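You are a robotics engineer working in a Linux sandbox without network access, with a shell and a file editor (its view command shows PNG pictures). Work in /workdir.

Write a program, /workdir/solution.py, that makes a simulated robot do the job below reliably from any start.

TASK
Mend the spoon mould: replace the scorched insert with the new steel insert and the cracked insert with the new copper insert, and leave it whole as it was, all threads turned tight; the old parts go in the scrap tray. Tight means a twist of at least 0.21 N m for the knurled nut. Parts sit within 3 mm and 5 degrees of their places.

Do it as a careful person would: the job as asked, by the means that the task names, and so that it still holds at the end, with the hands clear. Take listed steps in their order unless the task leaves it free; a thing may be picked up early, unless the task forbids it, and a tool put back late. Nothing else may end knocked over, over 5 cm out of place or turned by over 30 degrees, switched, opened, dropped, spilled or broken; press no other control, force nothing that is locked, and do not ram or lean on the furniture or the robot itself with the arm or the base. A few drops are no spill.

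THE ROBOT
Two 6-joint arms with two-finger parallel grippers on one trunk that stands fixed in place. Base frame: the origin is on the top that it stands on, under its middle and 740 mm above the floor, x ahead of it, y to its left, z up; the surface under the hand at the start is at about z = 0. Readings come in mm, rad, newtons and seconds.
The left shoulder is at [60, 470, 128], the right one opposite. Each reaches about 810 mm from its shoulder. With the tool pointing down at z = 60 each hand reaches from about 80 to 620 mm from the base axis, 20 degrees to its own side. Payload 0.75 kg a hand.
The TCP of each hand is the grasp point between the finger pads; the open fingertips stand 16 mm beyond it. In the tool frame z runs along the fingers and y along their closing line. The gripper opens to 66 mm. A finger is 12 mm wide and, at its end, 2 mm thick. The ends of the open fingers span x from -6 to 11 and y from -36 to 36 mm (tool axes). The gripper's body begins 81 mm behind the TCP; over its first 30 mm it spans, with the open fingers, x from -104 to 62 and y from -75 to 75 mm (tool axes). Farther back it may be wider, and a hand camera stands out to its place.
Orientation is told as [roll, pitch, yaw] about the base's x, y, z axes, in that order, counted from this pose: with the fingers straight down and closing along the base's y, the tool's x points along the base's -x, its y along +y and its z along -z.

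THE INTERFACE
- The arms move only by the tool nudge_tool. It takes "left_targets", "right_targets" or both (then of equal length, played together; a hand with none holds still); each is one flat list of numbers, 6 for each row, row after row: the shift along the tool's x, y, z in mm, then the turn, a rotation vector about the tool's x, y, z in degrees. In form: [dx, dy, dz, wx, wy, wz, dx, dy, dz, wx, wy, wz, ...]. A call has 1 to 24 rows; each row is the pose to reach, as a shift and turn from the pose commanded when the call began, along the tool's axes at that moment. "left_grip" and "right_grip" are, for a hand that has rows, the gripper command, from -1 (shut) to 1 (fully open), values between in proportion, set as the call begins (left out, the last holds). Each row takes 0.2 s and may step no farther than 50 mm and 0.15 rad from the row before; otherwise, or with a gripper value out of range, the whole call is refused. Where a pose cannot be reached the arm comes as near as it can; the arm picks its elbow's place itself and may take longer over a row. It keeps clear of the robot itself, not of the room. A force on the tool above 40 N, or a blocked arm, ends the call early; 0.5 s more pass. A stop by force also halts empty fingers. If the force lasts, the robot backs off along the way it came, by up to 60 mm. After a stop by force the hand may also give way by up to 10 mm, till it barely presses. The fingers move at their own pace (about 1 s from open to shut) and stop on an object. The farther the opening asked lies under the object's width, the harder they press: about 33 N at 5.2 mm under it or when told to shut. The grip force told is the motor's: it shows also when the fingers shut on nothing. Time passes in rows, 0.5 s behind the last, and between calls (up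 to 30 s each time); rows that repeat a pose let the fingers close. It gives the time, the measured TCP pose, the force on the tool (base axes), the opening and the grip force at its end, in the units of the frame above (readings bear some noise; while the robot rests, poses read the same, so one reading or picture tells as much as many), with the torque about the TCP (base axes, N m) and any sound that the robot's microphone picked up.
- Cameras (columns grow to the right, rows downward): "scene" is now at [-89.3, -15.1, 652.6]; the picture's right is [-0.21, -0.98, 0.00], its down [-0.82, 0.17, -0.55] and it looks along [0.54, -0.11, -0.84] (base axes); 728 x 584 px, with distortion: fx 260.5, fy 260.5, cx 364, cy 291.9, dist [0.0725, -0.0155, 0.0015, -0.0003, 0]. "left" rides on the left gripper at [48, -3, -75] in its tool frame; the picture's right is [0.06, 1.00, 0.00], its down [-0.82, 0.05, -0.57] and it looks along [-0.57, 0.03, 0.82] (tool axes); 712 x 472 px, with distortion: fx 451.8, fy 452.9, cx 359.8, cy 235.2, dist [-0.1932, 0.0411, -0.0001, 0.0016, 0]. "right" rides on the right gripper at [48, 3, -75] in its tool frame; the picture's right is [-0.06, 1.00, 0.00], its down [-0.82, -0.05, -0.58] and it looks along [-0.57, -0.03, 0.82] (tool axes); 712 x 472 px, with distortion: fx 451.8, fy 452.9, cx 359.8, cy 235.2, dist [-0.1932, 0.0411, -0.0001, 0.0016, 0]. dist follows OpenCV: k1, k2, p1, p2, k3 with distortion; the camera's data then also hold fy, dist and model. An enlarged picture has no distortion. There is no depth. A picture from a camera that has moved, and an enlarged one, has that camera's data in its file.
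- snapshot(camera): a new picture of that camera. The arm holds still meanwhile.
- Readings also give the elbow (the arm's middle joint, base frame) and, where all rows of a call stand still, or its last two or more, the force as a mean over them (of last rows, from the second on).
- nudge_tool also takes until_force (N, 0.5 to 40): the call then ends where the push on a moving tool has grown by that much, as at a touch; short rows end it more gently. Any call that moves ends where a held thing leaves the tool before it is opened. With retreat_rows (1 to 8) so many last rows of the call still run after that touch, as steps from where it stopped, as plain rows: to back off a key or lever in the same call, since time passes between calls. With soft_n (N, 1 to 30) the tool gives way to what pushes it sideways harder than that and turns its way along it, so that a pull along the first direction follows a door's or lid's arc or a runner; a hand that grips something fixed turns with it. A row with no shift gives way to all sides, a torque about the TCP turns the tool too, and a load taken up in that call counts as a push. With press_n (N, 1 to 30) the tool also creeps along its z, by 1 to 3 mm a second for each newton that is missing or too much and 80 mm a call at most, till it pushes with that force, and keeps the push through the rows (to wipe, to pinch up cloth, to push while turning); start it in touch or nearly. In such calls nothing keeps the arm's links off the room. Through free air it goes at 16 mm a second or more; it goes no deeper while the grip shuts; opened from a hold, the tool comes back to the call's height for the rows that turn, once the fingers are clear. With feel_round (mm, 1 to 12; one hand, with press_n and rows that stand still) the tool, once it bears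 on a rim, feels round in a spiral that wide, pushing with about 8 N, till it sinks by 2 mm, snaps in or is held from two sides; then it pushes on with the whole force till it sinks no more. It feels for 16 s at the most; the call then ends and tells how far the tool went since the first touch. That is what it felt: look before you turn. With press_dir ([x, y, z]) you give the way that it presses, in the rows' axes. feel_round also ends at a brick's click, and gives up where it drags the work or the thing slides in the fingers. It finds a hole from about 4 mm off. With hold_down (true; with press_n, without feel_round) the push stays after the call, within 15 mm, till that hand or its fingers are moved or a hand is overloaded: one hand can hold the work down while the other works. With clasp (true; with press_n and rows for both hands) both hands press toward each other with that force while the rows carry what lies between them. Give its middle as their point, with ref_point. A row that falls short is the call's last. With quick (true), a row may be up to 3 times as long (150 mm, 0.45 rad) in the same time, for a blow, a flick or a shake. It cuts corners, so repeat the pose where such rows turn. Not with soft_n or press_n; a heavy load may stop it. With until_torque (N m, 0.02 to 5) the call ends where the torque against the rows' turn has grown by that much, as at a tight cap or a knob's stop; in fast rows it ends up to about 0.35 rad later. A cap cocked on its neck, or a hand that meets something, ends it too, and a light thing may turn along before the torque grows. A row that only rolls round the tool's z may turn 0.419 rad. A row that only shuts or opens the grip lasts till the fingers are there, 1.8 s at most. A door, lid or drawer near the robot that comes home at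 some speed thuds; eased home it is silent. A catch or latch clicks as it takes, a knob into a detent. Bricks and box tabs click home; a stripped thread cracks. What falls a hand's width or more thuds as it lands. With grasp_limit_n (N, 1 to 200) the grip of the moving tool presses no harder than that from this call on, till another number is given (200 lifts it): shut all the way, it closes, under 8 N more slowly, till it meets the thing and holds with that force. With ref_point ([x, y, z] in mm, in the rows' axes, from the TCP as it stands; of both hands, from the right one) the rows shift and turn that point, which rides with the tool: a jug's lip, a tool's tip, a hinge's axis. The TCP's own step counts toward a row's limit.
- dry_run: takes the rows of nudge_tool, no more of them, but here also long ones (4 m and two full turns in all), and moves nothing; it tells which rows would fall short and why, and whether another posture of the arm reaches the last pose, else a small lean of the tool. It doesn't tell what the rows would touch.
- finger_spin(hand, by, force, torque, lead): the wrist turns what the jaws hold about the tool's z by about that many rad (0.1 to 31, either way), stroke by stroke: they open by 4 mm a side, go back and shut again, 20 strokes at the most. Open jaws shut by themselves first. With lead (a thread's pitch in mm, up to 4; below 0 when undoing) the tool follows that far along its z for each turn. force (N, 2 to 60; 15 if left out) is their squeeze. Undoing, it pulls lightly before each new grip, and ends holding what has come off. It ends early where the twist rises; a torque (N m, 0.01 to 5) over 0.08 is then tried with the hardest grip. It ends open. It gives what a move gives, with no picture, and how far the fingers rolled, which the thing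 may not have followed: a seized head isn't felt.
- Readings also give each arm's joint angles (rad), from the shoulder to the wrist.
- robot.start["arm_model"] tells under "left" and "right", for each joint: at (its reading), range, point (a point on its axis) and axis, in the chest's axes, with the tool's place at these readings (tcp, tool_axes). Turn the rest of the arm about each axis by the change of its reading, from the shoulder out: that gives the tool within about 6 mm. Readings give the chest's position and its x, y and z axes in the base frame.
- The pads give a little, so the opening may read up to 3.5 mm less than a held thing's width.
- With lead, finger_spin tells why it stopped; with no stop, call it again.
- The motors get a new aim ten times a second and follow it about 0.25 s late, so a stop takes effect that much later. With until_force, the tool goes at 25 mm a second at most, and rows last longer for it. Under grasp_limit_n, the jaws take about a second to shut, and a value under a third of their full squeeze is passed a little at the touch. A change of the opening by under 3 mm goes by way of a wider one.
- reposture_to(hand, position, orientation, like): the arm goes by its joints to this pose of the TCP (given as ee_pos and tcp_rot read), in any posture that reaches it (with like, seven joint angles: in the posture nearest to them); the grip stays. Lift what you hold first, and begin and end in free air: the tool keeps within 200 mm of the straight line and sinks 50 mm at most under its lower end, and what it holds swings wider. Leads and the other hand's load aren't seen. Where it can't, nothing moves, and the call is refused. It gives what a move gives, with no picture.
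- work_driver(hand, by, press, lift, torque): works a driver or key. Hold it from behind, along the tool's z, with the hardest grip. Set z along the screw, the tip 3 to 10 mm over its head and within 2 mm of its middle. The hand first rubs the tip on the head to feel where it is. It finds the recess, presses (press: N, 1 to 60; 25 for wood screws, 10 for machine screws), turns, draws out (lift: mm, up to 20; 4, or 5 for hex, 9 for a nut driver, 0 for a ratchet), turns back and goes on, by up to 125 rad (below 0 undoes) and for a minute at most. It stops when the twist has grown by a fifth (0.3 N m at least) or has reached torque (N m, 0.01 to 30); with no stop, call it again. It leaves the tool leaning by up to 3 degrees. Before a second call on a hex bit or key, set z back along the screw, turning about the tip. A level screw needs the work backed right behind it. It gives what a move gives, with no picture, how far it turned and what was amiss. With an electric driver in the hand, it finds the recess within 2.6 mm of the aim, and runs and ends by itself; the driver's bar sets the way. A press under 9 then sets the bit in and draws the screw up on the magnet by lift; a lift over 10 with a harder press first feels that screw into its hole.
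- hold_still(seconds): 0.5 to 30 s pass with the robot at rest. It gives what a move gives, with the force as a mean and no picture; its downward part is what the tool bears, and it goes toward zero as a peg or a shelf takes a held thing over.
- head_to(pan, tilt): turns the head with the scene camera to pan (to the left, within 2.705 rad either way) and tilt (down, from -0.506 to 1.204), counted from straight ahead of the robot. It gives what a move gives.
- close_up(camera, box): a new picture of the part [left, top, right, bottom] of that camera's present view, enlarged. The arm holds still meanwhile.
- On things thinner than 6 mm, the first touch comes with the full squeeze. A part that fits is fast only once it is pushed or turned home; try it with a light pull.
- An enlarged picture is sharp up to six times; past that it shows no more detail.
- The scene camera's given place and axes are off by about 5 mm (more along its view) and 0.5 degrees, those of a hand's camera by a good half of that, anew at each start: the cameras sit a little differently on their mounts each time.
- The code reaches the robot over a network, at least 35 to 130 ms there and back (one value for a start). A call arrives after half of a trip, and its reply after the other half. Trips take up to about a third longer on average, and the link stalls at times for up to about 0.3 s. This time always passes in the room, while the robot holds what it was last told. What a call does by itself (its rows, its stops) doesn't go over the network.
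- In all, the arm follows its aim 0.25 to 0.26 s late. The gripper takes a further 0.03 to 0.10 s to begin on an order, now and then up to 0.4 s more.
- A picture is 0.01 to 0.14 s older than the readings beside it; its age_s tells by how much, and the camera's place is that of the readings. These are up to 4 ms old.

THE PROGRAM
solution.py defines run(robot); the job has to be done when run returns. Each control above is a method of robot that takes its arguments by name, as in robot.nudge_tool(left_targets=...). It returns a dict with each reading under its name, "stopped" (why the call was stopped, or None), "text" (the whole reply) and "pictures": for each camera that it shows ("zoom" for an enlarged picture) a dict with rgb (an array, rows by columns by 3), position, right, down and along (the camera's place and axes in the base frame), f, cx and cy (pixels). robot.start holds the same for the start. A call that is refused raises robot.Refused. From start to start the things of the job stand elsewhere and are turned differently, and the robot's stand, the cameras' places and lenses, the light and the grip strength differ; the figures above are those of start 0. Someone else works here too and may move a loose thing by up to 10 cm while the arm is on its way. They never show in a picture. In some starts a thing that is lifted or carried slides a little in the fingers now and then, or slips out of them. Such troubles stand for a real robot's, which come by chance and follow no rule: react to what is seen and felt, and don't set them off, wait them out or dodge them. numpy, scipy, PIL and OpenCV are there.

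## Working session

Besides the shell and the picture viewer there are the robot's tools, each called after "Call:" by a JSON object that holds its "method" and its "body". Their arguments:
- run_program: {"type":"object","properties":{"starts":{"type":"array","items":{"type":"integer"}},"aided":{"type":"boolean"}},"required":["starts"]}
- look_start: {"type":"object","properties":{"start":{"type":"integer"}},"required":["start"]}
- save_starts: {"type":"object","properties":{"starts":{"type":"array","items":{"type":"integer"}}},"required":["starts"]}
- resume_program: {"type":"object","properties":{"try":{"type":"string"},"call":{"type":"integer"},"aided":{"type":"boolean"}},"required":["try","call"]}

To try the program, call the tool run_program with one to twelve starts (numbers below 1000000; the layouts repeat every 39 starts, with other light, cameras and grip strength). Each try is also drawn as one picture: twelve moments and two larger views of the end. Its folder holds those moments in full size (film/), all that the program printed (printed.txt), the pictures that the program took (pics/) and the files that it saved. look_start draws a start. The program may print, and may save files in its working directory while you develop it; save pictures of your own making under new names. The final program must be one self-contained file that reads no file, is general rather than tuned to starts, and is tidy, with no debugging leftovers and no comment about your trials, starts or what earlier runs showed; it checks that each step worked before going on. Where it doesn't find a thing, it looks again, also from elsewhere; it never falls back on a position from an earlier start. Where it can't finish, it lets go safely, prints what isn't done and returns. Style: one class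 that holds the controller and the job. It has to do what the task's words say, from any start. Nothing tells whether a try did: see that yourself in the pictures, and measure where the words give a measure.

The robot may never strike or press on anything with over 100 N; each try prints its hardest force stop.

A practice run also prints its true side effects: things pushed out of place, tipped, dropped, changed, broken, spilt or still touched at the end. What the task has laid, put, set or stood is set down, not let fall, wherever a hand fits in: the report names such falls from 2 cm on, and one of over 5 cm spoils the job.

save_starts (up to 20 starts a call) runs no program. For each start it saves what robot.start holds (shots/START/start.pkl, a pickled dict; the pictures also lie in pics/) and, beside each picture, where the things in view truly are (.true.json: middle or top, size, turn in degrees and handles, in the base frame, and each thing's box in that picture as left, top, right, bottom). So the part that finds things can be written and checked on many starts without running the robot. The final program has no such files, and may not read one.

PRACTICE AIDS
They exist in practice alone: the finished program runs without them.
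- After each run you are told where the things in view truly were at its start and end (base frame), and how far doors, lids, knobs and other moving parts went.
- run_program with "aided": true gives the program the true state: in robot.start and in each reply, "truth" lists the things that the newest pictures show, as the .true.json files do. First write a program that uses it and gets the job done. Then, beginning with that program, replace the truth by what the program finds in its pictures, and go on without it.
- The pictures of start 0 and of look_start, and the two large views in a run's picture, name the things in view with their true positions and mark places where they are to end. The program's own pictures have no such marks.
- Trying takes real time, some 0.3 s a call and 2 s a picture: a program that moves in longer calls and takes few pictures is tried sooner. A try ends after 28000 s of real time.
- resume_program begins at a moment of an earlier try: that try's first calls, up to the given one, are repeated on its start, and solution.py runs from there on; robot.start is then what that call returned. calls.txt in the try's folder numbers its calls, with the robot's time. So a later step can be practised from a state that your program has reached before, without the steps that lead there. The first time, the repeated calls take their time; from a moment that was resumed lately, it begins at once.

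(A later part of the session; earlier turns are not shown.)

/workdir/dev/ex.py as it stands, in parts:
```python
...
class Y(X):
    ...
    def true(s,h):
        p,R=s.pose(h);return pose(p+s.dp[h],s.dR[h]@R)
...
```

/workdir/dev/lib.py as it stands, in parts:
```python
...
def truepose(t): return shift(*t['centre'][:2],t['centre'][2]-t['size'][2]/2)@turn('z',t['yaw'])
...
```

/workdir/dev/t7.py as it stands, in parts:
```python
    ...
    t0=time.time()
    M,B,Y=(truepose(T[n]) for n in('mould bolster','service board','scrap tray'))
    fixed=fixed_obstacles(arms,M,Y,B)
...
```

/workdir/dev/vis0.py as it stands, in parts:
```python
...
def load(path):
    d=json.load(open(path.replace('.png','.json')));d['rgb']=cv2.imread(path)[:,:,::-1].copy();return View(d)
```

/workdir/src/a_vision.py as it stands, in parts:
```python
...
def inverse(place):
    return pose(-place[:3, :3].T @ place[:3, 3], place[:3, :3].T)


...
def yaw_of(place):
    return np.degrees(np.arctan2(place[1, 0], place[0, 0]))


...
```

```bash
cd /workdir && python - <<'EOF'
exec(open('/workdir/dev/lib.py').read())
for s in range(20):
    T={}
    for f in glob.glob(f'/workdir/shots/{s}/pics/*.true.json'):
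        for t in json.load(open(f))['things']: T[t['name']]=t
    if 'mould bolster' not in T: print(s,list(T));continue
    M=truepose(T['mould bolster'])
    o=lambda n:(np.r_[(inverse(M)@truepose(T[n]))[:2,3],yaw_of(inverse(M)@truepose(T[n]))].round() if n in T else None)
    print(s,o('service board'),o('scrap tray'),o('mould leaflet'),[n for n in T if n not in('mould bolster','service board','scrap tray','mould leaflet','steel insert','copper insert','retainer frame','sprue plate','knurled nut','mould scrap') and 'spoon case' not in n])
EOF
```

```text
0 [ 26. -14.  -9.] [258. -52.  -9.] [ 70. 193. -10.] ['blue t-shirt', 'laundry basket']
1 [-17.   4.   6.] [217.  29.   6.] [ 84. 266.  13.] ['blue t-shirt', 'laundry basket']
2 [20. -3.  3.] [255.  11.   3.] [111. 270.   3.] ['blue t-shirt', 'laundry basket']
3 [ 50. -19. -10.] [241. -31.  97.] [177. 202.  -9.] []
4 [ 53. -24.  -0.] [289. -24.  -0.] [145. 258.   3.] ['blue t-shirt', 'laundry basket']
5 None [218. -25.  -4.] None ['blue t-shirt', 'laundry basket']
6 [-8. 36.  1.] [227.  39.   1.] [ 96. 283.   8.] ['blue t-shirt', 'laundry basket']
7 [19. 37.  1.] [254.  43.   1.] None ['blue t-shirt', 'laundry basket']
8 [ 37. -10. -12.] [236. -39. 146.] [106. 228. -12.] []
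9 [52. 16.  9.] [284.  51.   9.] [ 49. 254.  14.] ['blue t-shirt', 'laundry basket']
10 [ 12. -13.   1.] [247. -10.   1.] [-119.  216.    6.] ['blue t-shirt', 'laundry basket']
11 None [219.  16.   7.] [ 41. 246.   7.] ['blue t-shirt', 'laundry basket']
12 [43.  9. -4.] [276.  -7.  -4.] [102. 257.   2.] []
13 [13. 14.  5.] [247.  34.   5.] [-23. 258.   8.] ['blue t-shirt', 'laundry basket']
14 [49. -7. -0.] [284.  -7.  -0.] [ 21. 233.  -1.] []
15 [ 34. -14.   5.] [268.   6.   5.] [ 43. 240.   7.] []
16 [46. 16.  5.] [279.  38.   5.] [ 99. 273.   1.] []
17 [ 16.  -0. -14.] [245. -56. -14.] [ 86. 213. -13.] ['blue t-shirt', 'laundry basket']
18 [-11. -14.   7.] [222.  14.   7.] [ 26. 268.  19.] ['blue t-shirt', 'laundry basket']
19 [41.  5.  7.] [274.  32.   7.] [ 43. 238.  11.] []
```

```bash
cd /workdir && sed -i "s/    M,B,Y=(truepose(T\[n\]) for n in('mould bolster','service board','scrap tray'))/    M,Y=(truepose(T[n]) for n in('mould bolster','scrap tray'));B=truepose(T['service board']) if 'service board' in T else Y@shift(-235,-3,-6)/" dev/t7.py && python dev/t7.py 2>&1 | tail -22
```

```text
0 res 25 1025 pair 25 nut r 25 nut r 25 st [-469. -486.  -54.  -55.] relay 25 co [-59. -42.  50.  42.] relay 25 3.7s
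1 res 25 943 pair 25 nut r 22 nut r 18 st [-199. -196.   39.   39.] relay 25 co [9. 4. 9. 4.] 3.2s
2 res 25 344 pair 15 nut r 17 nut l 25 st [-0. -1. -0. -1.] relay 24 co [-662. -648.   51.   56.] relay 20 3.0s
3 res 25 768 pair 16 nut r 25 nut r 25 st [  21.   20. -260. -255.] co [-254. -271.   62.   67.] relay 25 3.1s
4 res 25 206 pair 8 nut r 25 nut l 25 st [-461. -452.   17.   47.] relay 25 co [-14.  14. -14.  14.] relay 25 3.3s
5 res 25 768 pair 25 nut r 25 nut r 18 st [-423. -405.   91.  114.] relay 25 co [-196. -184.  -54.   15.] relay 25 3.5s
6 res 25 1078 pair 25 nut r 25 nut r 25 st [-10.  -9.  11.  12.] relay 25 co [-327. -339.   45.    9.] relay 25 4.1s
7 res 25 610 pair 24 nut r 25 nut r 25 st [-49. -54.  15. -29.] relay 25 co [  10.    9. -148. -132.] 2.8s
8 res 25 753 pair 25 nut r 20 nut l 25 st [-458. -476.   79.   80.] relay 21 co [-10.  13. -10.  13.] relay 18 3.8s
9 res 25 980 pair 25 nut r 25 nut l 25 st [-259. -242.   38.   39.] relay 25 co [-462. -461.  -33.    5.] relay 25 4.0s
10 res 25 840 pair 24 nut r 25 nut r 19 st [ 12.  14. -36. -18.] co [ 6.  3.  8. 13.] 2.6s
11 res 25 704 pair 25 nut r 24 nut r 19 st [ -94. -106.   39.   39.] relay 25 co [40. 40. 40. 40.] 2.7s
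12 res 25 903 pair 25 nut r 25 nut l 25 st [-147. -140.   20.   22.] relay 25 co [-339. -329.   20.   19.] relay 25 4.1s
13 res 25 1211 pair 25 nut r 25 nut r 25 st [-212. -228.  119.   -0.] relay 25 co [-276. -294.   16.   13.] relay 25 3.8s
14 res 23 554 pair 22 nut r 25 nut r 24 st [36. 12. 36. 12.] co [-60. -66.  51.  49.] relay 25 2.9s
15 res 25 1187 pair 25 nut r 24 nut r 25 st [-319. -302.   36.   37.] relay 25 co [-316. -319.   25.  -30.] relay 25 4.2s
16 res 25 855 pair 25 nut r 25 nut l 25 st [-25.   8. -25.   8.] relay 25 co [-290. -307.   35.   33.] relay 25 3.6s
17 res 23 504 pair 24 nut r 25 nut l 25 st [-186. -177.    2.   -4.] relay 23 co [-550. -555.  -41.  -17.] relay 18 2.7s
18 res 25 288 pair 15 nut r 25 nut l 25 st [ 32. -26.  32. -26.] co [-504. -498.   15.   51.] relay 22 2.4s
19 res 25 144 pair 2 nut r 25 nut l 25 st [   4.    5. -177. -181.] co [-431. -415.   -5.   10.] relay 25 2.8s
```

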